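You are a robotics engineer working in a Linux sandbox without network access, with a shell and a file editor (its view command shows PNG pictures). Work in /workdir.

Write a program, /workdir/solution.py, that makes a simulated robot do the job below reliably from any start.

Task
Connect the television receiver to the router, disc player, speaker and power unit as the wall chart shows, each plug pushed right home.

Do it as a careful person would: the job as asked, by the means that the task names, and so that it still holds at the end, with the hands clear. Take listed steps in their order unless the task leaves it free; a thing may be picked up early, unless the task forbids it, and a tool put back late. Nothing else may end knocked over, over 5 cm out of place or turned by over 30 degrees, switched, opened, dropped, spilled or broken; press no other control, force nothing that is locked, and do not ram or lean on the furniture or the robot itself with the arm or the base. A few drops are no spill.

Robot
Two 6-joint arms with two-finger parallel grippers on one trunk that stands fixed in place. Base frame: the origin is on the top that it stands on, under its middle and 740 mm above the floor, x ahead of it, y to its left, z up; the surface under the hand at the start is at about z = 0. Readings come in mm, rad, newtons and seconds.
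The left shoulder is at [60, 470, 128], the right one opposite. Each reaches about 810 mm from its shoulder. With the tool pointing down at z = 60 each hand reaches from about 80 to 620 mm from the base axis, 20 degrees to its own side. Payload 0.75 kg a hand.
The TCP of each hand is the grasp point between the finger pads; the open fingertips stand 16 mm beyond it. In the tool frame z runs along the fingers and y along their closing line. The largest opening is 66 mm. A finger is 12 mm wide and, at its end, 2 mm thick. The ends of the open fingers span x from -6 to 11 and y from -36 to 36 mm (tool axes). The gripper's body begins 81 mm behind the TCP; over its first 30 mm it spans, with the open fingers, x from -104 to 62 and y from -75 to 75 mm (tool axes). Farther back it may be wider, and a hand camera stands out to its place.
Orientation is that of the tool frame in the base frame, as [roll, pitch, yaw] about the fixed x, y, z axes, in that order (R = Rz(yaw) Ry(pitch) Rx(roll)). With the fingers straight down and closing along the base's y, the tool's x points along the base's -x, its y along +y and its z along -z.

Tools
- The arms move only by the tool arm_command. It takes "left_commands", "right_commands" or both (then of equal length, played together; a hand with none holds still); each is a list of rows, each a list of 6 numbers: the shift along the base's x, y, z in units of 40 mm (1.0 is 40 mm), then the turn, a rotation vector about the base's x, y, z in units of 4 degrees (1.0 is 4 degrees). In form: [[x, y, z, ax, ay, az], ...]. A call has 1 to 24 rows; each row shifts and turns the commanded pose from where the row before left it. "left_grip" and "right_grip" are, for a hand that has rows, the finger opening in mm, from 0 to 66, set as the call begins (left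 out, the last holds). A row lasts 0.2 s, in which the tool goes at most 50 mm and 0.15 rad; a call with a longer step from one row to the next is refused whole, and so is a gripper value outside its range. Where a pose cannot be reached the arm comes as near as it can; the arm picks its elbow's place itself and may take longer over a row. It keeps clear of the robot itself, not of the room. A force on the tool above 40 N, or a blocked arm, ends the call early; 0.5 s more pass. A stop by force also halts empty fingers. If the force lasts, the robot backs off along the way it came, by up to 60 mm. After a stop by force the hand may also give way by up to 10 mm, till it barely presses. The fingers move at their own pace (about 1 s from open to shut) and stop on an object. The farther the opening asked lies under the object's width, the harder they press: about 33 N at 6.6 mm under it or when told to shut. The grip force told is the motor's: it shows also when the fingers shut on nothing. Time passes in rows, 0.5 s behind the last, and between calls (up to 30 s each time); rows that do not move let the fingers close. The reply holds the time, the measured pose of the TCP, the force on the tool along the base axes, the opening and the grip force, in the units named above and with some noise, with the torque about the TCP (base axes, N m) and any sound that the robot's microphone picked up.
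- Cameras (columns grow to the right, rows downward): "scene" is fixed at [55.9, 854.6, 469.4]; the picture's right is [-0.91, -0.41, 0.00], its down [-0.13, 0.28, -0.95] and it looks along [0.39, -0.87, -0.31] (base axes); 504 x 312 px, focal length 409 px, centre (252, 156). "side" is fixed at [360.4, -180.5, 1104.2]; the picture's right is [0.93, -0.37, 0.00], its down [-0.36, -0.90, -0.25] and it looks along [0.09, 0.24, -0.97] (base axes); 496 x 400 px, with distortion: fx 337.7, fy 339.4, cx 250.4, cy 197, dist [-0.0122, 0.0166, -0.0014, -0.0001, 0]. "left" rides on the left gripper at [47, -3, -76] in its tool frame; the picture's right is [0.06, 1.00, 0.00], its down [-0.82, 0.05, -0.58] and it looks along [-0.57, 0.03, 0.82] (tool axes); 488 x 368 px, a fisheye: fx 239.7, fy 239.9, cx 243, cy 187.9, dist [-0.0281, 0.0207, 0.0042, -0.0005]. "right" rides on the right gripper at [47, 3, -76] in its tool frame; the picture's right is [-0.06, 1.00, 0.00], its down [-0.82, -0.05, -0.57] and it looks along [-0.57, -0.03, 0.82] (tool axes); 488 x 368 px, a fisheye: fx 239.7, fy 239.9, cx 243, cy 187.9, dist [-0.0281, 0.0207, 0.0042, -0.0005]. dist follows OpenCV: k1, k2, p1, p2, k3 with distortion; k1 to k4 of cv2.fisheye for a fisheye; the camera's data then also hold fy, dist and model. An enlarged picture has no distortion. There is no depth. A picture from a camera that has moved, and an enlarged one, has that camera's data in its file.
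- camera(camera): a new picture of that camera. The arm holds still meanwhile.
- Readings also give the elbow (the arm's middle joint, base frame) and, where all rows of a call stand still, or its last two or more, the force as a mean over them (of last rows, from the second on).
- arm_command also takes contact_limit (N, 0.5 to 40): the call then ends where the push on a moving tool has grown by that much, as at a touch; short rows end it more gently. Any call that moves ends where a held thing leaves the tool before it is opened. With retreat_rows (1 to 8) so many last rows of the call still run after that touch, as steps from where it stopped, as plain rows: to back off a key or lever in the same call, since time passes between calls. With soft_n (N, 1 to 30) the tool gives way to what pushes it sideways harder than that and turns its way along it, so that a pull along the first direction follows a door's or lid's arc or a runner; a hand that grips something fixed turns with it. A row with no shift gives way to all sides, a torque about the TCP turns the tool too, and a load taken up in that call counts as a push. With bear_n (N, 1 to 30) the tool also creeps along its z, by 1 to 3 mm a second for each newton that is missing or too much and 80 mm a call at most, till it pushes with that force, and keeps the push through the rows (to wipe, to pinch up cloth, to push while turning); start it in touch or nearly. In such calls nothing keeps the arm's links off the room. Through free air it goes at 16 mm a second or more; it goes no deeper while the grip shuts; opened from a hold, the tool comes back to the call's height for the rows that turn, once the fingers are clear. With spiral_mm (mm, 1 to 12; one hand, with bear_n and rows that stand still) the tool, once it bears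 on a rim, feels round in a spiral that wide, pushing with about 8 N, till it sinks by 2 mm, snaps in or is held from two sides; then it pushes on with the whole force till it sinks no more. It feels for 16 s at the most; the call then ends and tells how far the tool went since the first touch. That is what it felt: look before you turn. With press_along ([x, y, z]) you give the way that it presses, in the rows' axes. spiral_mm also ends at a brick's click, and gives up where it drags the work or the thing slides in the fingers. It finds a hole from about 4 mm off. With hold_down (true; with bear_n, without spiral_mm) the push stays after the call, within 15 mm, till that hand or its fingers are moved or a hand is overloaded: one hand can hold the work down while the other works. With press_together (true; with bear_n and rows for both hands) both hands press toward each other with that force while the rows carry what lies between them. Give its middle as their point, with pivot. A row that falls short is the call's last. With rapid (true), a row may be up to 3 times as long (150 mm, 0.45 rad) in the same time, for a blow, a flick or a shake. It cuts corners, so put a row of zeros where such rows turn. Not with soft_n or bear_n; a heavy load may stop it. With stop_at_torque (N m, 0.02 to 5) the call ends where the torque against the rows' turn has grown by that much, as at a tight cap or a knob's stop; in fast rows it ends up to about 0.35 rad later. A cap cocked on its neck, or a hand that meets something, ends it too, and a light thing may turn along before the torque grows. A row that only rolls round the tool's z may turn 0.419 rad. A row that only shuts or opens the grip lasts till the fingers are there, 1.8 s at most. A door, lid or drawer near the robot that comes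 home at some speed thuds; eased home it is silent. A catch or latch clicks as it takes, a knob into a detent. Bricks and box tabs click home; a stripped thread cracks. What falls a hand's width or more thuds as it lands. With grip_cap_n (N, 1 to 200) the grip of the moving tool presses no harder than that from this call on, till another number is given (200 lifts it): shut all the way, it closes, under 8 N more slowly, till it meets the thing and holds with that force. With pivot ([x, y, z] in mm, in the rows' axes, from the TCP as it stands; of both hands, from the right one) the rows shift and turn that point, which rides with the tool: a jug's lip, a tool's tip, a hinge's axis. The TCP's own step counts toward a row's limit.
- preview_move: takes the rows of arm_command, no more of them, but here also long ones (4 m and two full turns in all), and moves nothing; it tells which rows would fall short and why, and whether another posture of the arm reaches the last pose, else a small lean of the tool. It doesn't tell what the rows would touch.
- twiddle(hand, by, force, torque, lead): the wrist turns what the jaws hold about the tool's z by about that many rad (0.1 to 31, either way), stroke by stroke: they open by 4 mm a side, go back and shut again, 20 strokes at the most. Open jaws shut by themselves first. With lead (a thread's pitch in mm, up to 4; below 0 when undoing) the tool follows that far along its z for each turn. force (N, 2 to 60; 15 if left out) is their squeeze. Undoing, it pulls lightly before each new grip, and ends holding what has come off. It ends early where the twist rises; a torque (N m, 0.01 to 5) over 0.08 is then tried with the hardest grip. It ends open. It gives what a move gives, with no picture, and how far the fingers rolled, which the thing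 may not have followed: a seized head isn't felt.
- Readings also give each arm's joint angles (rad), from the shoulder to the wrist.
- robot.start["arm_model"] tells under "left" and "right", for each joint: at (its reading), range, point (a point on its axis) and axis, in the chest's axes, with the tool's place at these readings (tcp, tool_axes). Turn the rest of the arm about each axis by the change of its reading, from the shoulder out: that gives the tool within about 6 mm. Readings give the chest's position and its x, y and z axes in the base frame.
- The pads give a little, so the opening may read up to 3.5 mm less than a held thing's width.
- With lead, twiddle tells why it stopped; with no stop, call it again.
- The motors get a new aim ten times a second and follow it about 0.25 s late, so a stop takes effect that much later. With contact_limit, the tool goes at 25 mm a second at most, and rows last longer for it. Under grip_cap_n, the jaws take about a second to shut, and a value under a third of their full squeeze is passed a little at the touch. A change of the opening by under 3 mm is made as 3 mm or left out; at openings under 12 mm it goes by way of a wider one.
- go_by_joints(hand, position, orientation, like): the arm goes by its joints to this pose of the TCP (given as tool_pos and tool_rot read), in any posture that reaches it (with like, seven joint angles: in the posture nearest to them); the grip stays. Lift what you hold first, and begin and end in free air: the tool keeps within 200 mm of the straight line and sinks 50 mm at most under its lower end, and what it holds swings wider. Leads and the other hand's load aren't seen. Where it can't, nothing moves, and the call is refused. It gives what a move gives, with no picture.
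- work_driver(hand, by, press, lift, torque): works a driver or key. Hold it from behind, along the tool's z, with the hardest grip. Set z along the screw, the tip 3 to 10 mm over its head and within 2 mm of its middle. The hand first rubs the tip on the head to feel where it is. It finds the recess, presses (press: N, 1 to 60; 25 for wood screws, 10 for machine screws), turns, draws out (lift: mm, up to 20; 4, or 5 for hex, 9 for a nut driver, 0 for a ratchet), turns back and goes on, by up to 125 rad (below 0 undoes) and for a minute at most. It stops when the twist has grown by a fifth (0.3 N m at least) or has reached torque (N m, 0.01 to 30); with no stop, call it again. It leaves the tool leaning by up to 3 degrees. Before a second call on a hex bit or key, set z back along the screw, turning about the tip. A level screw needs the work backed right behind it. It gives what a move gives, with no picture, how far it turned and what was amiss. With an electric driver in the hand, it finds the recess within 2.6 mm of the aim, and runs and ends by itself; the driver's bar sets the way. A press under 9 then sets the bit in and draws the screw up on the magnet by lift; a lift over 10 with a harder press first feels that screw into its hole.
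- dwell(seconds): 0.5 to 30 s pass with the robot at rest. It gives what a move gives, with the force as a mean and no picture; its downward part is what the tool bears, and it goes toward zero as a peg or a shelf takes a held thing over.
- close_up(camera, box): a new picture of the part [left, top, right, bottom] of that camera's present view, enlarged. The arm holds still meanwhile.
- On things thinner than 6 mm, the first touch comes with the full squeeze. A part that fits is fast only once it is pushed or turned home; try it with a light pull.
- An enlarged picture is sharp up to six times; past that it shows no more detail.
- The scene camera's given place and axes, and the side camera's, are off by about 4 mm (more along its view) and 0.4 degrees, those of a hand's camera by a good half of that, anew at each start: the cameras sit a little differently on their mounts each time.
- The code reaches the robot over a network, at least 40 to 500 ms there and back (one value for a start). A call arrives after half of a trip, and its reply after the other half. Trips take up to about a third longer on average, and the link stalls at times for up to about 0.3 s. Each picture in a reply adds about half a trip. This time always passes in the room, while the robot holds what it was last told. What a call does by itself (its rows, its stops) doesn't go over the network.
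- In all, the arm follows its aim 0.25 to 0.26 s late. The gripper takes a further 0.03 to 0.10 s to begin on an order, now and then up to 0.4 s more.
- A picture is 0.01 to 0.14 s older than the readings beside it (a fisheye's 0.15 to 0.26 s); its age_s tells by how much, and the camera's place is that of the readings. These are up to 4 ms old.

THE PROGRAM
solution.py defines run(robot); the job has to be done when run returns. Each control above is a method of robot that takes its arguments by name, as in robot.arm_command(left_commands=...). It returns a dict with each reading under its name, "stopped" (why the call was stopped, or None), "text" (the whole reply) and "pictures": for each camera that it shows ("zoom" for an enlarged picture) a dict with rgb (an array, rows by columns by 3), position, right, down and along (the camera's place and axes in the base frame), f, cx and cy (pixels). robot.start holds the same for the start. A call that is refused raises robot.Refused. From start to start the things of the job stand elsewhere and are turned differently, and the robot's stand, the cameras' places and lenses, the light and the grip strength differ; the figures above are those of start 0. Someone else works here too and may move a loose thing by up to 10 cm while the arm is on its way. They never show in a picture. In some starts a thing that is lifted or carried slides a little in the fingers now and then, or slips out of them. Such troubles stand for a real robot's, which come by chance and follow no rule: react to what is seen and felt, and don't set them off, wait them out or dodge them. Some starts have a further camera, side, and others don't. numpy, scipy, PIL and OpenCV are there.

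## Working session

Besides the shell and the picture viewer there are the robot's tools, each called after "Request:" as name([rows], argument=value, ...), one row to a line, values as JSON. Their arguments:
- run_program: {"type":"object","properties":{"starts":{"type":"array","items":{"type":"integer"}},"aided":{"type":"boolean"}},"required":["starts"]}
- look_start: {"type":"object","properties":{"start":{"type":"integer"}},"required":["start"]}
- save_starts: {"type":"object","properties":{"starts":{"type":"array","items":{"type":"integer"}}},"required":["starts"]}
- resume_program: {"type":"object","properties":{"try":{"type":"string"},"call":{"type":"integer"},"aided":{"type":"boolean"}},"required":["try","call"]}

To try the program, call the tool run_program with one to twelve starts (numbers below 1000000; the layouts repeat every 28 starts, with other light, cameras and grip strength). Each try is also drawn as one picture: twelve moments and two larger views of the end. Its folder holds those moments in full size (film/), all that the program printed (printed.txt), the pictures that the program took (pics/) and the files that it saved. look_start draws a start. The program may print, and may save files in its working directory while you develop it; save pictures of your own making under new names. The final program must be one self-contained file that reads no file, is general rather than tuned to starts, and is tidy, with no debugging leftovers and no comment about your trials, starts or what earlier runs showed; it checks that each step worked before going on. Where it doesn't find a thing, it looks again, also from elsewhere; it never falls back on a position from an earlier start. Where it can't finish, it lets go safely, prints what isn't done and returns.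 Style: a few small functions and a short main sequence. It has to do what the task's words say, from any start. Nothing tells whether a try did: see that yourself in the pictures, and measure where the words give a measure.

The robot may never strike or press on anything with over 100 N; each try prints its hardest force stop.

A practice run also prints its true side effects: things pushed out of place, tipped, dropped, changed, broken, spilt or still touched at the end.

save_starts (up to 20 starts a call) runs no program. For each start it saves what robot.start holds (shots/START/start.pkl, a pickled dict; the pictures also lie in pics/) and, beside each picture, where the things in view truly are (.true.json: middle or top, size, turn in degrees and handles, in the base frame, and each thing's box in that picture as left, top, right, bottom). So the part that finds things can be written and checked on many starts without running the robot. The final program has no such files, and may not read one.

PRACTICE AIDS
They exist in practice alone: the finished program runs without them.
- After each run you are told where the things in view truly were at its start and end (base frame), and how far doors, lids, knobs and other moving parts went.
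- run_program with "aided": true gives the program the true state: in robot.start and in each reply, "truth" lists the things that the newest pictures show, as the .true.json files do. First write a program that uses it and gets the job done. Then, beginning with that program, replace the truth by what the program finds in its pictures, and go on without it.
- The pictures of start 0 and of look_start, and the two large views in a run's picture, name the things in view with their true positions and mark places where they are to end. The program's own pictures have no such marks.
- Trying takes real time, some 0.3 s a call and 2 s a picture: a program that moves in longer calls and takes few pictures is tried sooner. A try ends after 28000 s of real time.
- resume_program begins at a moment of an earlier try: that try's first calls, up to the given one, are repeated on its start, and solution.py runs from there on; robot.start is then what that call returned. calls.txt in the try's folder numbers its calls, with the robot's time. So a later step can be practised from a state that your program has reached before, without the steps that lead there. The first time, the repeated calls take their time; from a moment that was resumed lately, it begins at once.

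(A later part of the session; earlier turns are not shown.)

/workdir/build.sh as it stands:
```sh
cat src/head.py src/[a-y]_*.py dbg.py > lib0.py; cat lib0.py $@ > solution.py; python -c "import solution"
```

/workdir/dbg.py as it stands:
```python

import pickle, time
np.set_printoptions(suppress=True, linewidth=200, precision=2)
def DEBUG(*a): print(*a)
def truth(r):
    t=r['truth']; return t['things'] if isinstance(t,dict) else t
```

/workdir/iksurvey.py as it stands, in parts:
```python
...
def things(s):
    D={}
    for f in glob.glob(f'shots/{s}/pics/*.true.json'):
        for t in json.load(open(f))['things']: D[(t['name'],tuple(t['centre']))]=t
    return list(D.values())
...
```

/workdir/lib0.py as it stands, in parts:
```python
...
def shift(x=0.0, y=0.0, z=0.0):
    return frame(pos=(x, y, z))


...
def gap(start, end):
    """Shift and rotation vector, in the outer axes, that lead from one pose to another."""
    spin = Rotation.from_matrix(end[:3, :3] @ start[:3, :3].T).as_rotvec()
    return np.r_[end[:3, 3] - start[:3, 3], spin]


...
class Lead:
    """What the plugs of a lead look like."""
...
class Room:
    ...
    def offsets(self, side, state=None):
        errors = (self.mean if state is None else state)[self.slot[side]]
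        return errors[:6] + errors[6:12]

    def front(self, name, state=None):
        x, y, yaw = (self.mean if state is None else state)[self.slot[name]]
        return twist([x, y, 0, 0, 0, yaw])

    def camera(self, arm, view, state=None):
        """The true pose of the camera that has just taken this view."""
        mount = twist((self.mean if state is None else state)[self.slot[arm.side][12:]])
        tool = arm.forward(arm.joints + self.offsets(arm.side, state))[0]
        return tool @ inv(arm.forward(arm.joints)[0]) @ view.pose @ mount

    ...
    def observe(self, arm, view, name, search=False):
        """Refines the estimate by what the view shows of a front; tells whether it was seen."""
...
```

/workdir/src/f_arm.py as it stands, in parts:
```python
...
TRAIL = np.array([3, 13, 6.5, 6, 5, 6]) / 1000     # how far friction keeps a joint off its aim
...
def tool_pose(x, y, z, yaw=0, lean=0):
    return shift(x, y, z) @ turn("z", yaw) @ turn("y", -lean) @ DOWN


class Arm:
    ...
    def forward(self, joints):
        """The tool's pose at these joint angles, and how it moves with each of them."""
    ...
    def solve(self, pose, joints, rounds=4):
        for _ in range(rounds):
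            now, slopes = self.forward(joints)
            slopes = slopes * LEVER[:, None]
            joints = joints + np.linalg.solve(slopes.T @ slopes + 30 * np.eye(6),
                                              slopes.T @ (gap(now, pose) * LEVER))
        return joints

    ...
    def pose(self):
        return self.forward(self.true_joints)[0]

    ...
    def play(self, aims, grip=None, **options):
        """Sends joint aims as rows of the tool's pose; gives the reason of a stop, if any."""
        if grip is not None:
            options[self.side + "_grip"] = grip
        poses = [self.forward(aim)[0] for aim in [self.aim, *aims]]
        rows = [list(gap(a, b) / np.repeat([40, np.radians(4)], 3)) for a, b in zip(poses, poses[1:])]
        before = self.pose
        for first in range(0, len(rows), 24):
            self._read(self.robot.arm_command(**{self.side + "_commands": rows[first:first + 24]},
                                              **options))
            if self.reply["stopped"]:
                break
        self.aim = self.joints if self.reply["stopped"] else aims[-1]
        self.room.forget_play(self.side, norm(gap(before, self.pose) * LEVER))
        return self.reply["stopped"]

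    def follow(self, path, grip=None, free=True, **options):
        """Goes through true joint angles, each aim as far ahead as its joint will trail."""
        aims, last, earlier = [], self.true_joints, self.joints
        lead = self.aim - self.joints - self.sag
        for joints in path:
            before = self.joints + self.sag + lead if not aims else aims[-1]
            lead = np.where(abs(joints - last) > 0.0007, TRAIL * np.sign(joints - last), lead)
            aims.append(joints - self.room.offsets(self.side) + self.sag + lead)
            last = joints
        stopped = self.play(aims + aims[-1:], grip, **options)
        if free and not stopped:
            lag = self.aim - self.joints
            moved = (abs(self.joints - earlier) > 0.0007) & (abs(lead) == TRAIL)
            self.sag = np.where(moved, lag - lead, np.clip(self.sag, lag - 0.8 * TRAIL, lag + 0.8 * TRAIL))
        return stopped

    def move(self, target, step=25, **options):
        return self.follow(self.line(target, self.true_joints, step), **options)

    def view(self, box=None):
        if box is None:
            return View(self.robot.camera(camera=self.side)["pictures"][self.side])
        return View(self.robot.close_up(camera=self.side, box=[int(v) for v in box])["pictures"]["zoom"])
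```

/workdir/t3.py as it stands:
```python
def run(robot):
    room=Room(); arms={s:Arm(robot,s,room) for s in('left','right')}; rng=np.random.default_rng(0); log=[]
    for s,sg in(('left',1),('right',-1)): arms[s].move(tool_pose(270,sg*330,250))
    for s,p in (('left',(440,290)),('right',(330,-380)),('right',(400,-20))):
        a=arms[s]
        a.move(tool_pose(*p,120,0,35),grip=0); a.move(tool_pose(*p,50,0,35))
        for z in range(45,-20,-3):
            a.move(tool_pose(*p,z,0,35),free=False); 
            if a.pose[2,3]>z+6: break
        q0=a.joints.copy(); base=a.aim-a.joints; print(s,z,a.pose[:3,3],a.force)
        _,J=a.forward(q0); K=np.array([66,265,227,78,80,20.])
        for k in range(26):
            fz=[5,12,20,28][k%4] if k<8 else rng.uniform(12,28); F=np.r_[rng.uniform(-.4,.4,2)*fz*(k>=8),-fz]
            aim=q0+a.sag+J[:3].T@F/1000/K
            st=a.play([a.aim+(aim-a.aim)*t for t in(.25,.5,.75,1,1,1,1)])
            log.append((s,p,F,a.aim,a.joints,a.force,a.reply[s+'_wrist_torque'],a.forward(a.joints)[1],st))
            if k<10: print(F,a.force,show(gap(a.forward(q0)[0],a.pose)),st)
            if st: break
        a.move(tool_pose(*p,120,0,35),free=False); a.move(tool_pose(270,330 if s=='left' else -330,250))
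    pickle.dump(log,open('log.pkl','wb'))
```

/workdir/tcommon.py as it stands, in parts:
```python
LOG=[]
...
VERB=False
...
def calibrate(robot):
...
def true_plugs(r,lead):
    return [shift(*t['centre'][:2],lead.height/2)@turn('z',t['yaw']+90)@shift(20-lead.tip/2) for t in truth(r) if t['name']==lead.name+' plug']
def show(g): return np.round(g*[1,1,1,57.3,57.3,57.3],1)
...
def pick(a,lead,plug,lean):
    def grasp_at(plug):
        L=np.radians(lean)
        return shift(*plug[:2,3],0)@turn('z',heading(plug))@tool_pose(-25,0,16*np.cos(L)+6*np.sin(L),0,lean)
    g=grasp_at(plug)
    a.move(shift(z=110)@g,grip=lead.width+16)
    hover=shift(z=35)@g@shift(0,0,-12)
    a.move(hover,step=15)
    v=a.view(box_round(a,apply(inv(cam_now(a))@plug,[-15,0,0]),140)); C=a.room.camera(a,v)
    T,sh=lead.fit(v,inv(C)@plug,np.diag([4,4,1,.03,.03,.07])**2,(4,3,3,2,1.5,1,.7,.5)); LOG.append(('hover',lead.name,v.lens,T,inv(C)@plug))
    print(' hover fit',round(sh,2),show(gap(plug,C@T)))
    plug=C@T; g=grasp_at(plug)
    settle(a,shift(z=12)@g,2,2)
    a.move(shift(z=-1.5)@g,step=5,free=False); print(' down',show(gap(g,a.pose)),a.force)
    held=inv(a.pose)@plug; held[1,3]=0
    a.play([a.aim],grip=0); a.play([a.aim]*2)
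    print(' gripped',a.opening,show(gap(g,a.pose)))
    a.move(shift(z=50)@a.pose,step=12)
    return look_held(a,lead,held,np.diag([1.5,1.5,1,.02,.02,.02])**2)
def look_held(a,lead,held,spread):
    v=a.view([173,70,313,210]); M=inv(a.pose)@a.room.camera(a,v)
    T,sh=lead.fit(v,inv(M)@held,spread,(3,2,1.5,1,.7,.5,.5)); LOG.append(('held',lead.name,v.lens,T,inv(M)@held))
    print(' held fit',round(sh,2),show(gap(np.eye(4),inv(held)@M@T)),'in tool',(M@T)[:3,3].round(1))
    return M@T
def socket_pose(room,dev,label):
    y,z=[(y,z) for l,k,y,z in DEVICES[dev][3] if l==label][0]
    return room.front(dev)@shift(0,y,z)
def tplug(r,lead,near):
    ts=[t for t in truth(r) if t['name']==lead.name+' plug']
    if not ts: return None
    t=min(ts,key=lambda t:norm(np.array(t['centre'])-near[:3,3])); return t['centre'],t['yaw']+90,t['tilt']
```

Request:
run_program(starts=[1], aided=true)

```text
start 1: the program crashed; ended at 83 s after 44 calls; force stops 0; side effects: none; picture: runs/014_start1/film.png
truly, at the start (base frame, mm): network lead middle [256.0, 151.0, 3.0]; network plug middle [374.0, 199.0, 7.0], turned -92.0 degrees; network plug middle [370.0, 95.0, 7.0], turned -92.0 degrees; video lead middle [230.0, 287.0, 3.0]; video plug middle [336.0, 355.0, 6.0], turned -82.0 degrees; video plug middle [351.0, 252.0, 6.0], turned -82.0 degrees; audio lead middle [315.0, -164.0, 3.0]; audio plug middle [441.0, -186.0, 6.0], turned -124.0 degrees; audio plug middle [383.0, -272.0, 6.0], turned -124.0 degrees; power lead middle [316.0, -16.0, 3.0]; power plug middle [432.0, 33.0, 7.0], turned -92.0 degrees; power plug middle [429.0, -72.0, 7.0], turned -92.0 degrees; speaker middle [574.0, -192.0, 85.0], turned -90.0 degrees; disc player middle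 [574.0, 238.0, 43.0], turned -90.0 degrees; router middle [574.0, 362.0, 80.0], turned -90.0 degrees; receiver middle [574.0, 5.0, 45.0], turned -90.0 degrees
truly, at the end (base frame, mm): network lead middle [256.0, 151.0, 3.0]; network plug middle [374.0, 199.0, 7.0], turned -92.0 degrees; network plug middle [370.0, 95.0, 7.0], turned -92.0 degrees; video lead middle [230.0, 287.0, 3.0]; video plug middle [336.0, 355.0, 6.0], turned -82.0 degrees; video plug middle [351.0, 252.0, 6.0], turned -82.0 degrees; audio lead middle [315.0, -164.0, 3.0]; audio plug middle [441.0, -186.0, 6.0], turned -124.0 degrees; audio plug middle [383.0, -272.0, 6.0], turned -124.0 degrees; power lead middle [316.0, -16.0, 3.0]; power plug middle [432.0, 33.0, 7.0], turned -92.0 degrees; power plug middle [429.0, -72.0, 7.0], turned -92.0 degrees; disc player middle [574.0, 238.0, 43.0], turned -90.0 degrees; router middle [574.0, 362.0, 80.0], turned -90.0 degrees; battery lid middle [405.0, 475.0, 18.0], turned -90.0 degrees; battery rest middle [355.0, 475.0, 9.0], turned -90.0 degrees
left 9 [441.  290.7  17.2] [-19.7   6.6  24.7]
[ 0. -0. -5.] [0.9 0.5 2.4] [ 0.1  0.   0.2  0.2 -0.1  0.1] None
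[ -0.  -0. -12.] [ 1.3 -1.9 10.5] [-0.   0.  -0.   0.4 -0.2 -0.3] None
[  0.   0. -20.] [ 4.3 -2.2 13.2] [-0.   0.1 -0.   0.2 -0.3 -0.4] None
[  0.   0. -28.] [ 7.5 -3.3 20.8] [-0.1  0.  -0.2  0.2 -0.4 -0.3] None
[ 0.  0. -5.] [-0.7  1.3  2.3] [-0.1  0.3  0.3  0.2 -0.1 -0.1] None
[  0.  -0. -12.] [-0.1 -1.   9.7] [-0.2  0.3  0.1  0.2 -0.2 -0.1] None
[  0.  -0. -20.] [ 1.8 -2.4 14.8] [-0.3  0.2 -0.1  0.2 -0.3 -0.1] None
[  0.  -0. -28.] [ 5.9 -4.8 23.2] [-0.4  0.2 -0.2  0.2 -0.5 -0.2] None
[  0.86  -4.14 -25.81] [ 3.9  0.7 21. ] [-0.2  0.  -0.   0.3 -0.1 -0.3] None
[ -7.08  -5.64 -18.76] [ 8.4  5.7 15. ] [-0.2 -0.1  0.1  0.4 -0.1 -0.5] None
Traceback (most recent call last):
  File "solution.py", line 671, in run
    a.move(tool_pose(*p,120,0,35),free=False); a.move(tool_pose(270,330 if s=='left' else -330,250))
    ~~~~~~^^^^^^^^^^^^^^^^^^^^^^^^^^^^^^^^^^^
  File "solution.py", line 572, in move
    return self.follow(self.line(target, self.true_joints, step), **options)
           ~~~~~~~~~~~^^^^^^^^^^^^^^^^^^^^^^^^^^^^^^^^^^^^^^^^^^^^^^^^^^^^^^
  File "solution.py", line 564, in follow
    stopped = self.play(aims + aims[-1:], grip, **options)
  File "solution.py", line 547, in play
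    self._read(self.robot.arm_command(**{self.side + "_commands": rows[first:first + 24]},
               ~~~~~~~~~~~~~~~~~~~~~~^^^^^^^^^^^^^^^^^^^^^^^^^^^^^^^^^^^^^^^^^^^^^^^^^^^^^
Refused: row 1 steps farther than a row can; nothing moved
```

```bash
cd /workdir; python - <<'E'
s=open('src/f_arm.py').read()
s=s.replace("""        rows = [list(gap(a, b) / np.repeat([40, np.radians(4)], 3)) for a, b in zip(poses, poses[1:])]
""","""        rows = []
        for step in map(gap, poses, poses[1:]):
            parts = int(max(norm(step[:3]) / 45, norm(step[3:]) / 0.13)) + 1
            rows += [list(step / parts / np.repeat([40, np.radians(4)], 3))] * parts
""")
s=s.replace("            before = self.joints + self.sag + lead if not aims else aims[-1]\n","")
open('src/f_arm.py','w').write(s)
s=open('t3.py').read()
s=s.replace("if k<10: print","if st: print").replace("[66,265,227,78,80,20.]","[55,265,227,78,60,15.]").replace("a.move(tool_pose(*p,120,0,35),free=False);","a.play([q0+a.sag]); a.move(tool_pose(*p,120,0,35),free=False);")
s=s.replace("aim=q0+a.sag+J[:3].T@F/1000/K","aim=q0+a.sag+J[:3].T@F/1000/K*(rng.uniform(.7,1.3,6) if k>=8 else 1)").replace("a.pose[2,3]>z+6","a.pose[2,3]>z+4")
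open('t3.py','w').write(s)
E
sh build.sh tcommon.py t3.py
```

```text
(no output)
```

Request:
run_program(starts=[1,29], aided=true)

```text
start 1: the program ran to its end; ended at 198 s after 106 calls; force stops 3, the hardest at 51 N; side effects: none; picture: runs/015_start1/film.png
truly, at the start (base frame, mm): network lead middle [256.0, 151.0, 3.0]; network plug middle [374.0, 199.0, 7.0], turned -92.0 degrees; network plug middle [370.0, 95.0, 7.0], turned -92.0 degrees; video lead middle [230.0, 287.0, 3.0]; video plug middle [336.0, 355.0, 6.0], turned -82.0 degrees; video plug middle [351.0, 252.0, 6.0], turned -82.0 degrees; audio lead middle [315.0, -164.0, 3.0]; audio plug middle [441.0, -186.0, 6.0], turned -124.0 degrees; audio plug middle [383.0, -272.0, 6.0], turned -124.0 degrees; power lead middle [316.0, -16.0, 3.0]; power plug middle [432.0, 33.0, 7.0], turned -92.0 degrees; power plug middle [429.0, -72.0, 7.0], turned -92.0 degrees; speaker middle [574.0, -192.0, 85.0], turned -90.0 degrees; disc player middle [574.0, 238.0, 43.0], turned -90.0 degrees; router middle [574.0, 362.0, 80.0], turned -90.0 degrees; receiver middle [574.0, 5.0, 45.0], turned -90.0 degrees
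truly, at the end (base frame, mm): network lead middle [256.0, 151.0, 3.0]; network plug middle [374.0, 199.0, 7.0], turned -92.0 degrees; network plug middle [370.0, 95.0, 7.0], turned -92.0 degrees; video lead middle [230.0, 287.0, 3.0]; video plug middle [336.0, 355.0, 6.0], turned -82.0 degrees; video plug middle [351.0, 252.0, 6.0], turned -82.0 degrees; audio lead middle [315.0, -164.0, 3.0]; audio plug middle [441.0, -186.0, 6.0], turned -124.0 degrees; audio plug middle [383.0, -272.0, 6.0], turned -124.0 degrees; power lead middle [316.0, -16.0, 3.0]; power plug middle [432.0, 33.0, 7.0], turned -92.0 degrees; power plug middle [429.0, -72.0, 7.0], turned -92.0 degrees; copper-ended battery middle [295.0, 475.0, 13.0], turned -90.0 degrees; copper-ended battery middle [340.0, 475.0, 13.0], turned -90.0 degrees; battery rest middle [355.0, 475.0, 9.0], turned -90.0 degrees; battery lid middle [405.0, 475.0, 18.0], turned -90.0 degrees
left 12 [441.1 290.2  17.3] [-12.2   3.1  20.6]
right 12 [ 329.9 -376.2   18.6] [0.  0.1 0.9]
[ 0.  0. -5.] [-2.7 -2.3  4. ] [ 0.5  0.4 -0.2  0.3 -0.5 -0.2] stopped in row 5 (right hand): the force on the tool passed its limit at 51 N (the readings are from after the stop); the commanded pose is now the measured one
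right 12 [399.7 -19.7  18.6] [-4.3 -2.7 10.6]

start 29: the program ran to its end; ended at 182 s after 108 calls; force stops 2, the hardest at 53 N; side effects: none; picture: runs/015_start29/film.png
truly, at the start (base frame, mm): network lead middle [256.0, 151.0, 3.0]; network plug middle [374.0, 199.0, 7.0], turned -92.0 degrees; network plug middle [370.0, 95.0, 7.0], turned -92.0 degrees; video lead middle [230.0, 287.0, 3.0]; video plug middle [336.0, 355.0, 6.0], turned -82.0 degrees; video plug middle [351.0, 252.0, 6.0], turned -82.0 degrees; audio lead middle [315.0, -164.0, 3.0]; audio plug middle [441.0, -186.0, 6.0], turned -124.0 degrees; audio plug middle [383.0, -272.0, 6.0], turned -124.0 degrees; power lead middle [316.0, -16.0, 3.0]; power plug middle [432.0, 33.0, 7.0], turned -92.0 degrees; power plug middle [429.0, -72.0, 7.0], turned -92.0 degrees; speaker middle [574.0, -192.0, 85.0], turned -90.0 degrees; receiver middle [574.0, 5.0, 45.0], turned -90.0 degrees; power unit middle [530.0, -284.0, 45.0], turned -90.0 degrees; disc player middle [574.0, 238.0, 43.0], turned -90.0 degrees
truly, at the end (base frame, mm): network lead middle [256.0, 151.0, 3.0]; network plug middle [374.0, 199.0, 7.0], turned -92.0 degrees; network plug middle [370.0, 95.0, 7.0], turned -92.0 degrees; video lead middle [230.0, 287.0, 3.0]; video plug middle [336.0, 355.0, 6.0], turned -82.0 degrees; video plug middle [351.0, 252.0, 6.0], turned -82.0 degrees; audio lead middle [315.0, -164.0, 3.0]; audio plug middle [441.0, -186.0, 6.0], turned -124.0 degrees; audio plug middle [383.0, -272.0, 6.0], turned -124.0 degrees; power lead middle [316.0, -16.0, 3.0]; power plug middle [432.0, 33.0, 7.0], turned -92.0 degrees; power plug middle [429.0, -72.0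, 7.0], turned -92.0 degrees; copper-ended battery middle [295.0, 475.0, 13.0], turned -90.0 degrees; copper-ended battery middle [340.0, 475.0, 13.0], turned -90.0 degrees; battery rest middle [355.0, 475.0, 9.0], turned -90.0 degrees; battery lid middle [405.0, 475.0, 18.0], turned -90.0 degrees
left 12 [440.2 289.2  17.2] [-16.1   4.4  21.8]
right 12 [ 331.4 -378.6   18.6] [-0.3 -0.6  1.1]
[ -0.   0. -20.] [-6.4 -3.3  7.7] [ 0.4  0.6 -0.3  0.5 -0.6 -0.3] stopped in row 4 (right hand): the force on the tool passed its limit at 53 N (the readings are from after the stop); the commanded pose is now the measured one
right 12 [400.1 -18.7  18.5] [-3.6 -3.  12.1]
```

```bash
cd /workdir; cat > lag.py <<'E'
import pickle,numpy as np
np.set_printoptions(suppress=True,linewidth=180,precision=2)
for f in ('015_start1','015_start29'):
    L=pickle.load(open(f'runs/{f}/log.pkl','rb'))
    for p in [(440,290),(330,-380),(400,-20)]:
        S=[l for l in L if l[1]==p and not l[8]]
        if len(S)<8: print([(np.degrees(l[4]),(l[3]-l[4])*1000,l[5]) for l in L if l[1]==p]); continue
        lag=np.array([l[3]-l[4] for l in S]); tau=np.array([-l[7].T@np.r_[l[5]/1000,l[6]] for l in S]); tf=np.array([-l[7][:3].T@(l[5]/1000) for l in S])
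        print(f,p,np.degrees(S[0][4]))
        for t in (tau,tf): print(np.array([(np.polyfit(lag[:,j],t[:,j],1)[0],np.corrcoef(lag[:,j],t[:,j])[0,1],-1000*np.polyfit(lag[:,j],t[:,j],1)[1]/np.polyfit(lag[:,j],t[:,j],1)[0]) for j in range(6)]).T)
        if f[-2:]=='29' and p[0]==440:
            for l,a,b in zip(S,lag,tau): print(l[2],l[5],l[6],a*1000,b)
E
python lag.py 2>&1 | grep -v Warn; grep -n -i "stop" runs/015_start1/calls.txt | head
```

```text
015_start1 (440, 290) [ 34.63  12.98 126.52 -64.5   22.26  91.81]
[[ 70.84 231.24 265.22  33.46 110.1    4.66]
 [  0.98   0.93   0.97   0.74   0.96   0.57]
 [  0.7    8.36 -14.35   2.78   4.61  -9.72]]
[[ 68.41 228.95 256.97  33.84  97.45  -0.02]
 [  0.98   0.92   0.96   0.77   0.94  -0.28]
 [  1.19   8.27 -14.79   3.51   4.2  -13.49]]
[(array([ 30.38,  -8.03, 155.85, -91.9 ,  16.14, 117.62]), array([0., 0., 0., 0., 0., 0.]), array([-2.7, -2.3,  4. ]))]
015_start1 (400, -20) [ 63.46  39.58  78.12 -40.33  52.41  85.23]
[[ 67.76 243.26 262.13  89.5  127.98   7.12]
 [  0.99   0.96   0.86   0.96   0.92   0.74]
 [  1.29 -20.12  -5.32  10.6    0.41  -2.61]]
[[ 66.7  242.67 256.29  85.73 117.94  -0.04]
 [  0.99   0.95   0.85   0.96   0.88  -0.76]
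 [  1.75 -20.25  -5.86   9.8    0.08   3.73]]
015_start29 (440, 290) [ 34.55  12.84 126.57 -63.88  21.81  91.01]
[[ 69.34 219.56 287.75  26.92 105.88   4.81]
 [  0.99   0.95   0.97   0.68   0.95   0.66]
 [  3.24  14.13 -19.65  -7.11  12.14 -11.34]]
[[ 67.35 215.98 277.75  27.9   93.01  -0.02]
 [  0.98   0.94   0.97   0.76   0.93  -0.68]
 [  3.18  14.07 -20.01  -4.    11.82   0.77]]
[ 0. -0. -5.] [-0.2  0.6  3.9] [0.09, -0.09, -0.01] [  1.92  21.91 -12.23  -1.16   7.84  11.72] [ 0.18  1.59  0.96  0.25 -0.2   0.06]
[ -0.  -0. -12.] [1.6 0.8 9.6] [0.01, -0.16, -0.03] [ 3.89 33.65 -4.96  5.13 13.07  9.09] [ 0.56  4.22  3.26  0.59 -0.19  0.03]
[  0.   0. -20.] [ 4.3 -4.1 15.4] [0.05, -0.13, 0.13] [  2.51  45.92   1.75  31.97  13.93 -15.03] [-0.65  7.13  6.85  0.9   0.58 -0.08]
[  0.   0. -28.] [ 4.  -2.  22.9] [-0.16, -0.15, -0.02] [  1.42  57.94  11.89  37.79  12.94 -16.67] [-0.06 10.23  8.61  1.21  0.37 -0.08]
[ 0.  0. -5.] [-0.5  2.2  2.9] [-0.09, -0.1, -0.18] [  0.97  22.7  -14.11   3.89   7.82   1.84] [ 0.57  1.15  0.33  0.22 -0.27  0.09]
[  0.  -0. -12.] [ 0.  -2.4 11.9] [0.1, 0.01, 0.19] [ -0.07  33.71  -9.81  34.57   9.92 -23.91] [-0.72  5.03  3.93  0.43  0.2  -0.09]
[  0.  -0. -20.] [ 5.1 -3.2 14.1] [0.23, -0.28, 0.03] [ 3.05 46.93  1.91 21.19 14.63 -1.74] [-0.26  6.63  6.55  1.11  0.34  0.11]
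[  0.  -0. -28.] [ 5.7 -3.4 22.4] [-0.14, -0.15, -0.05] [  1.62  58.89  10.32  39.28  13.73 -18.91] [-0.31 10.24  9.3   1.33  0.63 -0.04]
[  0.86  -4.14 -25.81] [ 1.9  3.8 17.4] [0.29, -0.22, 0.09] [30.66 44.62 -1.99 17.35  5.33 11.44] [ 1.88  7.19  4.87  1.   -1.1   0.1 ]
[  7.22   6.98 -18.14] [ -5.2 -11.2  13.8] [-0.34, -0.05, -0.24] [-75.13  46.03  -2.33  14.91  30.73 -17.05] [-5.43  6.19  5.04  0.33  2.62 -0.  ]
[ -3.1   -0.23 -20.41] [ 3.2  1.2 21.3] [-0.1, -0.07, 0.05] [ 17.91  57.35   3.73  24.27  10.72 -10.51] [ 1.08  9.17  7.07  1.04 -0.3  -0.1 ]
[ -1.51   5.43 -17.41] [ 0.2 -4.3 13.5] [-0.13, -0.1, -0.12] [-23.99  46.37   0.48  13.82  29.35  -0.59] [-1.72  6.05  5.09  0.66  0.98  0.02]
[ -9.19  -3.41 -26.02] [18.6 -1.5 19.6] [0.34, -0.51, 0.05] [46.14 58.04 24.85 37.38  6.2   0.76] [ 2.83 10.16 12.25  2.27 -0.27  0.16]
[ -4.97   0.98 -15.18] [ 4.8  0.4 12.2] [-0.19, -0.15, -0.06] [13.6  45.18 -1.62 20.83 16.69 -3.59] [ 0.96  5.71  5.24  0.8   0.04 -0.06]
[  7.54  -1.05 -22.07] [-8.6  0.4 21.9] [-0.1, 0.18, -0.05] [-15.63  47.9   -8.76  15.17  12.98  -3.82] [-1.44  8.19  3.42  0.34  0.01 -0.02]
[  3.99  -0.04 -19.36] [-6.3  1.8 18.9] [-0.04, -0.04, -0.19] [-8.21 49.6  -4.53 10.62 12.5  -0.47] [-0.64  7.22  3.13  0.57 -0.25  0.13]
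[  2.54   4.73 -13.84] [ 1.2 -8.9  9.3] [-0.3, -0.04, -0.03] [-48.08  31.29  -1.24  17.63  31.03 -18.55] [-3.2   4.73  5.25  0.37  1.99 -0.15]
[  8.6    7.11 -27.56] [  1.6 -14.1  15. ] [-0.03, -0.19, -0.06] [-70.57  52.27   8.28  25.37  32.54 -21.17] [-5.13  7.42  8.15  0.88  2.78  0.03]
[  6.58  -7.02 -19.08] [-8.6 10.4 18.1] [0.28, 0.03, 0.06] [ 36.18  46.04 -21.16  17.84  -2.43   1.78] [ 2.47  5.89  0.02  0.33 -2.36  0.12]
[  6.94  -7.01 -20.2 ] [-10.6  11.9  20. ] [0.33, 0.12, 0.01] [ 36.52  38.69 -18.73  17.25 -15.87   1.79] [ 2.63  6.29 -0.5   0.32 -2.67  0.18]
[ -3.34   5.01 -16.14] [ 3.5 -6.9 12.3] [-0.09, -0.03, 0.05] [-15.82  39.25  -4.08  45.8   29.39 -34.99] [-1.94  5.92  6.3   0.69  1.29 -0.09]
[ -3.55  -1.46 -20.97] [ 9.6 -1.  19.4] [0.16, -0.23, 0.2] [ 29.05  54.05   9.81  38.46   6.02 -13.66] [ 1.54  9.07  9.04  1.43 -0.26 -0.07]
[ -7.25  -1.91 -25.57] [17.7 -0.2 17.9] [0.16, -0.31, 0.1] [51.29 49.46 19.36 40.87  7.72 -6.67] [ 3.2   9.21 11.12  1.92 -0.4   0.01]
[ -6.01   2.18 -17.84] [10.4 -3.1 15. ] [-0.09, -0.34, -0.2] [  7.65  52.81  12.01  37.91  20.77 -13.87] [0.49 7.68 8.72 1.5  0.6  0.11]
[ -1.02  -0.16 -18.09] [-4.1  2.1 22.5] [0.12, 0.06, 0.11] [  8.52  52.4   -8.96  35.07   9.65 -16.86] [ 0.17  8.68  4.63  0.68 -0.69 -0.02]
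[ -2.51   7.99 -20.17] [  8.4 -12.1  13.1] [-0.27, -0.24, -0.12] [-39.89  46.34  14.25  43.25  34.79 -34.35] [-3.21  7.29  9.53  1.17  2.52 -0.06]
[(array([ 30.49,  -7.7 , 155.86, -93.48,  17.02, 119.63]), array([-1.86, 25.71, -4.89,  0.5 , -9.32, -1.6 ]), array([-16.1,  -7.3,  21.3])), (array([ 30.42,  -7.7 , 156.07, -95.08,  16.91, 121.21]), array([ -0.54,  33.14,  -0.41,  31.24, -13.02, -29.12]), array([-19.2,  -6.5,  32.1])), (array([ 30.25,  -7.86, 155.93, -93.64,  16.76, 119.37]), array([0., 0., 0., 0., 0., 0.]), array([-6.4, -3.3,  7.7]))]
015_start29 (400, -20) [ 63.46  39.68  77.98 -40.51  52.29  85.65]
[[ 65.95 250.7  319.02  77.82 112.65  14.12]
 [  0.97   0.95   0.95   0.96   0.86   0.74]
 [ -0.8  -19.    -0.74   7.67   1.59  -7.47]]
[[ 64.54 250.87 314.    78.13  99.73  -0.05]
 [  0.96   0.94   0.94   0.95   0.79  -0.65]
 [ -0.63 -18.82  -0.96   8.1    1.16 -14.26]]
```

```bash
cd /workdir; python - <<'E'
from iksurvey import things
for s in range(28):
    T={t['name']:t for t in things(s)}
    x0=None
    for n,dy in(('receiver',0),('disc player',233),('speaker',-197)):
        if n in T: x0,y0=T[n]['centre'][0],T[n]['centre'][1]-dy
    print(s,x0,y0,[(n,T[n]['centre'][0]-x0,T[n]['centre'][1]-y0,T[n]['yaw']+90) for n in('router','power unit') if n in T and x0], '' if s<18 else ' '.join(f"{t['name'][0]}({t['centre'][0]:.0f},{t['centre'][1]:.0f},{t['yaw']+90:.0f})" for t in sorted(things(s),key=lambda t:(t['name'],t['centre'][1])) if 'plug' in t['name']))
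E
python - <<'E'
s=open('/workdir/src/f_arm.py').read()
s=s.replace("LEVER =","STIFFNESS = np.array([68, 245, 275, 85, 110, 15]) * 1000      # of the joints (N mm / rad)\nLEVER =",1)
s=s.replace("""        self.aim = self.joints if self.reply["stopped"] else aims[-1]
""","""        self.aim = aims[-1]
        if self.reply["stopped"]:
            self.aim, self.sag = self.joints, np.zeros(6)
""")
s=s.replace("""    def view(self""","""    def creep(self, target, way, run_up=0, force=0, free=True):
        \"\"\"Comes slowly to a pose along a direction, ready to push that way with a force.\"\"\"
        joints = self.solve(target, self.true_joints)
        slopes = self.forward(joints)[1]
        rate = self.solve(shift(*way) @ target, joints) - joints
        sense = np.where(rate < 0, -1, 1)
        lead = sense * TRAIL + force * (way @ slopes[:3]) / STIFFNESS
        aim = joints - self.room.offsets(self.side) + self.sag + lead
        start = self.aim
        aims = []
        if run_up:
            start = aim - run_up * rate - sense * (2 * TRAIL + 0.004)
            aims = [start, start]
        aims += [start + part * (aim - start) for part in (0.4, 0.7, 0.9, 1, 1)]
        stopped = self.play(aims)
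        if free and not stopped:
            self.sag = self.aim - self.joints - lead
        return stopped

    def view(self""")
open('/workdir/src/f_arm.py','w').write(s)
s=open('/workdir/tcommon.py').read()
s=s.replace("a.move(shift(z=-1.5)@g,step=5,free=False)","a.move(shift(z=1.2)@g,step=4,free=False)")
open('/workdir/tcommon.py','w').write(s)
E
cat > t4.py <<'E'
def run(robot):
    try: run2(robot)
    finally: pickle.dump(LOG,open('log.pkl','wb'))
def run2(robot):
    global VERB
    room,arms=calibrate(robot)
    for name,side,dev,label in [('network','left','router','NETWORK'),('video','left','receiver','VIDEO IN'),('audio','right','speaker','AUDIO IN'),('power','right','power unit','POWER')]:
        a=arms[side]; lead=Lead(name); sg=1 if side=='left' else -1
        S=socket_pose(room,dev,label); print('==',name)
        a.move(tool_pose(300,S[1,3]*.6,250),grip=66); P=true_plugs(robot.camera(camera=side),lead)
        plug=min(P,key=lambda p:abs(p[1,3]-S[1,3]))
        held=pick(a,lead,plug,40)
        at=lambda x,y=0,z=0: socket_pose(room,dev,label)@shift(x-lead.tip,y,z)@inv(held)
        err=lambda: gap(np.eye(4),inv(socket_pose(room,dev,label))@a.pose@held@shift(lead.tip))
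        a.move(at(-45,0,40),step=20); v=a.view([133,0,353,220]); room.observe(a,v,dev); LOG.append(('front',name,v.lens))
        a.move(at(-22),step=10); way=room.front(dev)[:3,0]
        a.creep(at(-12),way,5); print('  creep',show(err()))
        held=look_held(a,lead,held,np.diag([.5,.5,.5,.01,.02,.01])**2)
        v=a.view([133,40,353,260]); room.observe(a,v,dev); LOG.append(('front',name,v.lens))
        for k in range(3): a.creep(at(-3),way,5); print('  creep',show(err()))
        r=robot.close_up(camera=side,box=[173,70,313,210]); LOG.append(('pre',name,r['pictures']['zoom'])); print(' truth',tplug(r,lead,S))
        F=0; d=err()[0]
        for k in range(40):
            st=a.creep(at(d+2.5),way,0,F,False); e=err(); heard=[l for l in a.reply['text'].split('\n') if l.startswith('heard')]
            print('  push',F,show(e),a.force,heard,st or '')
            if heard or st: break
            if e[0]-d<1.2: F+=3
            elif e[0]-d>3.5: F=max(F-2,0)
            d=e[0]
            if F>27 or (d<1.5 and F>9): break
        r=robot.close_up(camera=side,box=[173,70,313,210]); LOG.append(('post',name,r['pictures']['zoom'])); print(' truth',tplug(r,lead,S))
        a.play([a.joints+a.sag]*2)
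        a.play([a.aim]*2,grip=lead.width+12)
        a.move(shift(-15,0,50)@a.pose,step=10)
        r=robot.close_up(camera=side,box=[143,0,343,200]); LOG.append(('after',name,r['pictures']['zoom'])); print(' truth',tplug(r,lead,S))
        a.move(tool_pose(300,S[1,3]*.6,250)); a.move(tool_pose(270,sg*330,250))
E
sh build.sh tcommon.py t4.py
```

```text
0 574.0 5.0 [('power unit', 0.0, -287.0, 0.0)] 
1 574.0 5.0 [('router', 0.0, 357.0, 0.0)] 
2 524.0 -45.0 [('router', -17.0, 361.0, 1.0)] 
3 574.0 5.0 [('power unit', 0.0, -287.0, 0.0)] 
4 574.0 -95.0 [('power unit', -22.0, -297.0, -4.0)] 
5 574.0 5.0 [('router', -31.0, 378.0, 13.0)] 
6 524.0 -45.0 [('router', 0.0, 364.0, 2.0)] 
7 574.0 5.0 [('power unit', 0.0, -287.0, 0.0)] 
8 574.0 5.0 [('power unit', -24.0, -289.0, 1.0)] 
9 574.0 5.0 [('power unit', -34.0, -291.0, 2.0)] 
10 574.0 5.0 [('power unit', -13.0, -292.0, -1.0)] 
11 574.0 5.0 [('router', -24.0, 363.0, -2.0)] 
12 574.0 -45.0 [('router', -2.0, 369.0, 3.0)] 
13 574.0 -45.0 [('router', 0.0, 357.0, 0.0)] 
14 574.0 5.0 [('power unit', -11.0, -292.0, -1.0)] 
15 524.0 5.0 [('power unit', 0.0, -287.0, 0.0)] 
16 524.0 5.0 [('router', -20.0, 370.0, 9.0)] 
17 524.0 -45.0 [('router', -32.0, 362.0, 4.0)] 
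18 574.0 5.0 [('router', 0.0, 357.0, 0.0)] a(347,-270,-10) a(366,-171,-5) n(311,-20,-14) n(336,81,-14) p(434,-173,31) p(377,-87,33) v(424,292,-9) v(441,394,-9)
19 574.0 5.0 [('router', 0.0, 357.0, 0.0)] a(355,-155,10) a(337,-52,10) n(418,75,30) n(367,165,29) p(440,-159,2) p(436,-55,2) v(426,294,19) v(391,392,19)
20 574.0 5.0 [('power unit', -22.0, -292.0, -2.0)] a(365,-282,-8) a(380,-179,-8) n(432,84,1) n(431,188,1) p(415,-112,-20) p(451,-14,-20) v(374,240,25) v(330,334,25)
21 574.0 5.0 [('router', -30.0, 368.0, 4.0)] a(434,-237,26) a(389,-143,26) n(439,90,3) n(433,194,3) p(417,-78,13) p(394,24,13) v(375,286,-9) v(392,388,-9)
22 574.0 5.0 [('power unit', -11.0, -288.0, 0.0)] a(327,-265,-13) a(349,-164,-13) n(424,75,9) n(407,178,9) p(385,-95,-9) p(401,8,-9) v(329,234,-17) v(358,333,-17)
23 524.0 -45.0 [('router', -16.0, 364.0, 1.0)] a(384,-316,1) a(385,-212,0) n(362,6,17) n(330,108,17) p(392,-253,2) p(389,-149,2) v(317,56,-17) v(331,163,-13)
24 574.0 -95.0 [('router', 0.0, 357.0, 0.0)] a(299,-239,7) a(285,-135,7) n(412,-10,8) n(397,93,8) p(377,-205,-30) p(430,-115,-30) v(317,22,11) v(298,125,11)
25 574.0 5.0 [('router', -8.0, 370.0, 5.0)] a(296,-145,-19) a(339,-48,-15) n(407,45,15) n(388,147,14) p(385,-117,-29) p(435,-26,-27) v(404,222,23) v(364,318,22)
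26 574.0 5.0 [('power unit', -11.0, -290.0, -1.0)] a(414,-277,6) a(402,-174,6) n(409,76,-7) n(428,173,-1) p(408,-140,-1) p(410,-36,-1) v(415,240,4) v(398,338,14)
27 574.0 5.0 [('router', 0.0, 357.0, 0.0)] a(359,-292,-11) a(379,-190,-11) n(434,62,16) n(407,162,16) p(368,-107,-34) p(425,-20,-31) v(376,246,30) v(325,337,30)
```

Request:
run_program(starts=[1], aided=true)

```text
start 1: the program ran to its end; ended at 329 s after 188 calls; force stops 0; side effects: none; picture: runs/016_start1/film.png
truly, at the start (base frame, mm): network lead middle [256.0, 151.0, 3.0]; network plug middle [374.0, 199.0, 7.0], turned -92.0 degrees; network plug middle [370.0, 95.0, 7.0], turned -92.0 degrees; video lead middle [230.0, 287.0, 3.0]; video plug middle [336.0, 355.0, 6.0], turned -82.0 degrees; video plug middle [351.0, 252.0, 6.0], turned -82.0 degrees; audio lead middle [315.0, -164.0, 3.0]; audio plug middle [441.0, -186.0, 6.0], turned -124.0 degrees; audio plug middle [383.0, -272.0, 6.0], turned -124.0 degrees; power lead middle [316.0, -16.0, 3.0]; power plug middle [432.0, 33.0, 7.0], turned -92.0 degrees; power plug middle [429.0, -72.0, 7.0], turned -92.0 degrees; speaker middle [574.0, -192.0, 85.0], turned -90.0 degrees; disc player middle [574.0, 238.0, 43.0], turned -90.0 degrees; router middle [574.0, 362.0, 80.0], turned -90.0 degrees; receiver middle [574.0, 5.0, 45.0], turned -90.0 degrees
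truly, at the end (base frame, mm): network lead middle [354.0, 243.0, 14.0]; network plug middle [486.0, 361.0, 45.0], turned -89.0 degrees; network plug middle [375.0, 56.0, 7.0], turned -144.0 degrees; video lead middle [350.0, 155.0, 12.0]; video plug middle [343.0, 348.0, 6.0], turned -19.0 degrees; video plug middle [484.0, 28.0, 45.0], turned -90.0 degrees; audio lead middle [333.0, -189.0, 12.0]; audio plug middle [485.0, -192.0, 45.0], turned -90.0 degrees; audio plug middle [383.0, -276.0, 6.0], turned -110.0 degrees; power lead middle [366.0, -172.0, 14.0]; power plug middle [419.0, -1.0, 7.0], turned -35.0 degrees; power plug middle [484.0, -283.0, 44.0], turned -91.0 degrees; copper-ended battery middle [295.0, 475.0, 13.0], turned -90.0 degrees; copper-ended battery middle [340.0, 475.0, 13.0], turned -90.0 degrees; battery rest middle [355.0, 475.0, 9.0], turned -90.0 degrees; battery lid middle [405.0, 475.0, 18.0], turned -90.0 degrees
.3]
 down [ 0.1 -0.5  1.2  0.1  0.2 -0.6] [-4.2 -5.7  1.2]
 gripped 11.5 [ 0.8  0.2  1.   0.2  0.1 -0.5]
 held fit 0.49 [-0.5 -0.2  1.  -0.2  0.4 -0.5] in tool [-11.2  -0.2  24.6]
  creep [-12.3   0.2  -0.7  -0.1   0.4  -0.1]
 held fit 0.48 [-0.1 -0.1 -0.1  0.   0.3 -0.2] in tool [-11.1  -0.3  24.6]
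  creep [-3.7  0.1 -0.1 -0.1 -0.1 -0.2]
  creep [-2.5  0.1  0.1 -0.  -0.1 -0. ]
  creep [-4.  -0.1 -0.6  0.2 -0.2  0.4]
 truth ([427.0, -284.0, 44.0], 0.0, 90)
  push 0 [-1.2  1.9 -0.6  0.4  0.5 -0.1] [-4.6 -3.4  0.4] [] 
  push 0 [ 0.6  1.8 -0.5  0.4  0.6  0. ] [-5.5 -3.6  0.9] [] 
  push 0 [ 0.7  1.7 -1.6  0.4  0.6 -0.1] [-10.9  -5.1   3.2] [] 
  push 3 [ 2.5  0.8 -2.   0.3  0.8 -0.3] [-9.8 -2.2  1.3] [] 
  push 3 [ 3.4  0.8 -1.9  0.3  0.8 -0.3] [-13.3  -5.2   2.7] [] 
  push 6 [ 4.7  0.6 -2.   0.3  0.9 -0.4] [-13.5  -3.8   1.4] [] 
  push 6 [ 5.1  0.8 -2.   0.3  0.9 -0.5] [-13.5  -4.    2.3] [] 
  push 9 [ 8.6 -0.4 -1.9  0.1  0.6 -0.5] [-11.7  -4.4  -2.6] [] 
  push 9 [13.7 -2.5 -1.   0.1  0.5 -0.8] [-12.4  -3.5   1.1] [] 
  push 7 [17.5 -1.7 -0.9 -0.   0.4 -0.7] [-14.2  -3.5   2.8] [] 
  push 5 [19.6 -1.  -1.   0.1  0.5 -0.6] [-12.5  -4.9   0.6] [] 
  push 5 [21.7 -0.4 -1.1  0.1  0.5 -0.6] [-10.4  -4.    1.6] [] 
  push 5 [23.   0.2 -1.1 -0.   0.5 -0.5] [-12.1  -4.2   1.5] [] 
  push 5 [24.3  0.4 -1.1  0.2  0.4 -0.5] [-13.3  -3.8   4.5] [] 
  push 5 [25.6  0.7 -1.   0.1  0.4 -0.5] [-13.5  -4.5   2.8] [] 
  push 5 [27.3  1.4 -1.2  0.1  0.3 -0.4] [-13.1  -3.9   3.3] [] 
  push 5 [28.5  1.6 -1.3  0.1  0.5 -0.4] [-13.1  -3.9   0.9] [] 
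  push 8 [31.4  1.6 -1.3 -0.1  0.7  0. ] [-12.   -3.2   2.1] [] 
  push 8 [34.8  0.4 -1.3  0.   0.4 -0.3] [-11.4  -3.7   1.2] [] 
  push 8 [39.4 -0.4 -1.3  0.1  0.3 -0.6] [-13.   -4.3   0.3] [] 
  push 6 [41.7  0.3 -1.3  0.   0.5 -0.7] [-13.4  -4.2   1.7] [] 
  push 6 [44.   0.7 -1.6  0.   0.5 -0.7] [-14.1  -3.1   2. ] [] 
  push 6 [46.5  1.1 -1.6  0.1  0.5 -0.5] [-13.6  -3.    3.4] [] 
  push 6 [48.3  1.4 -1.4  0.1  0.5 -0.5] [-13.9  -3.7   2.9] [] 
  push 6 [49.6  1.8 -1.6  0.2  0.5 -0.7] [-17.2  -5.2   4. ] [] 
  push 6 [49.7  1.8 -1.6  0.3  0.6 -0.9] [-21.1  -5.1   5.5] [] 
  push 9 [50.   1.8 -1.6  0.1  0.8 -0.4] [-22.   -5.7   5.2] [] 
  push 12 [50.7  1.3 -1.7  0.4  0.9 -0.8] [-23.2  -4.    4.5] [] 
  push 15 [50.9  1.2 -1.7  0.2  0.9 -0.8] [-29.2  -6.1   6.5] [] 
  push 18 [54.7  0.8 -1.4  0.1  0.8 -0.2] [-22.6  -3.7   2.4] ['heard: snap'] 
 truth ([485.0, -282.0, 44.0], -1.0, 94)
 truth ([484.0, -283.0, 44.0], -1.0, 94)
```

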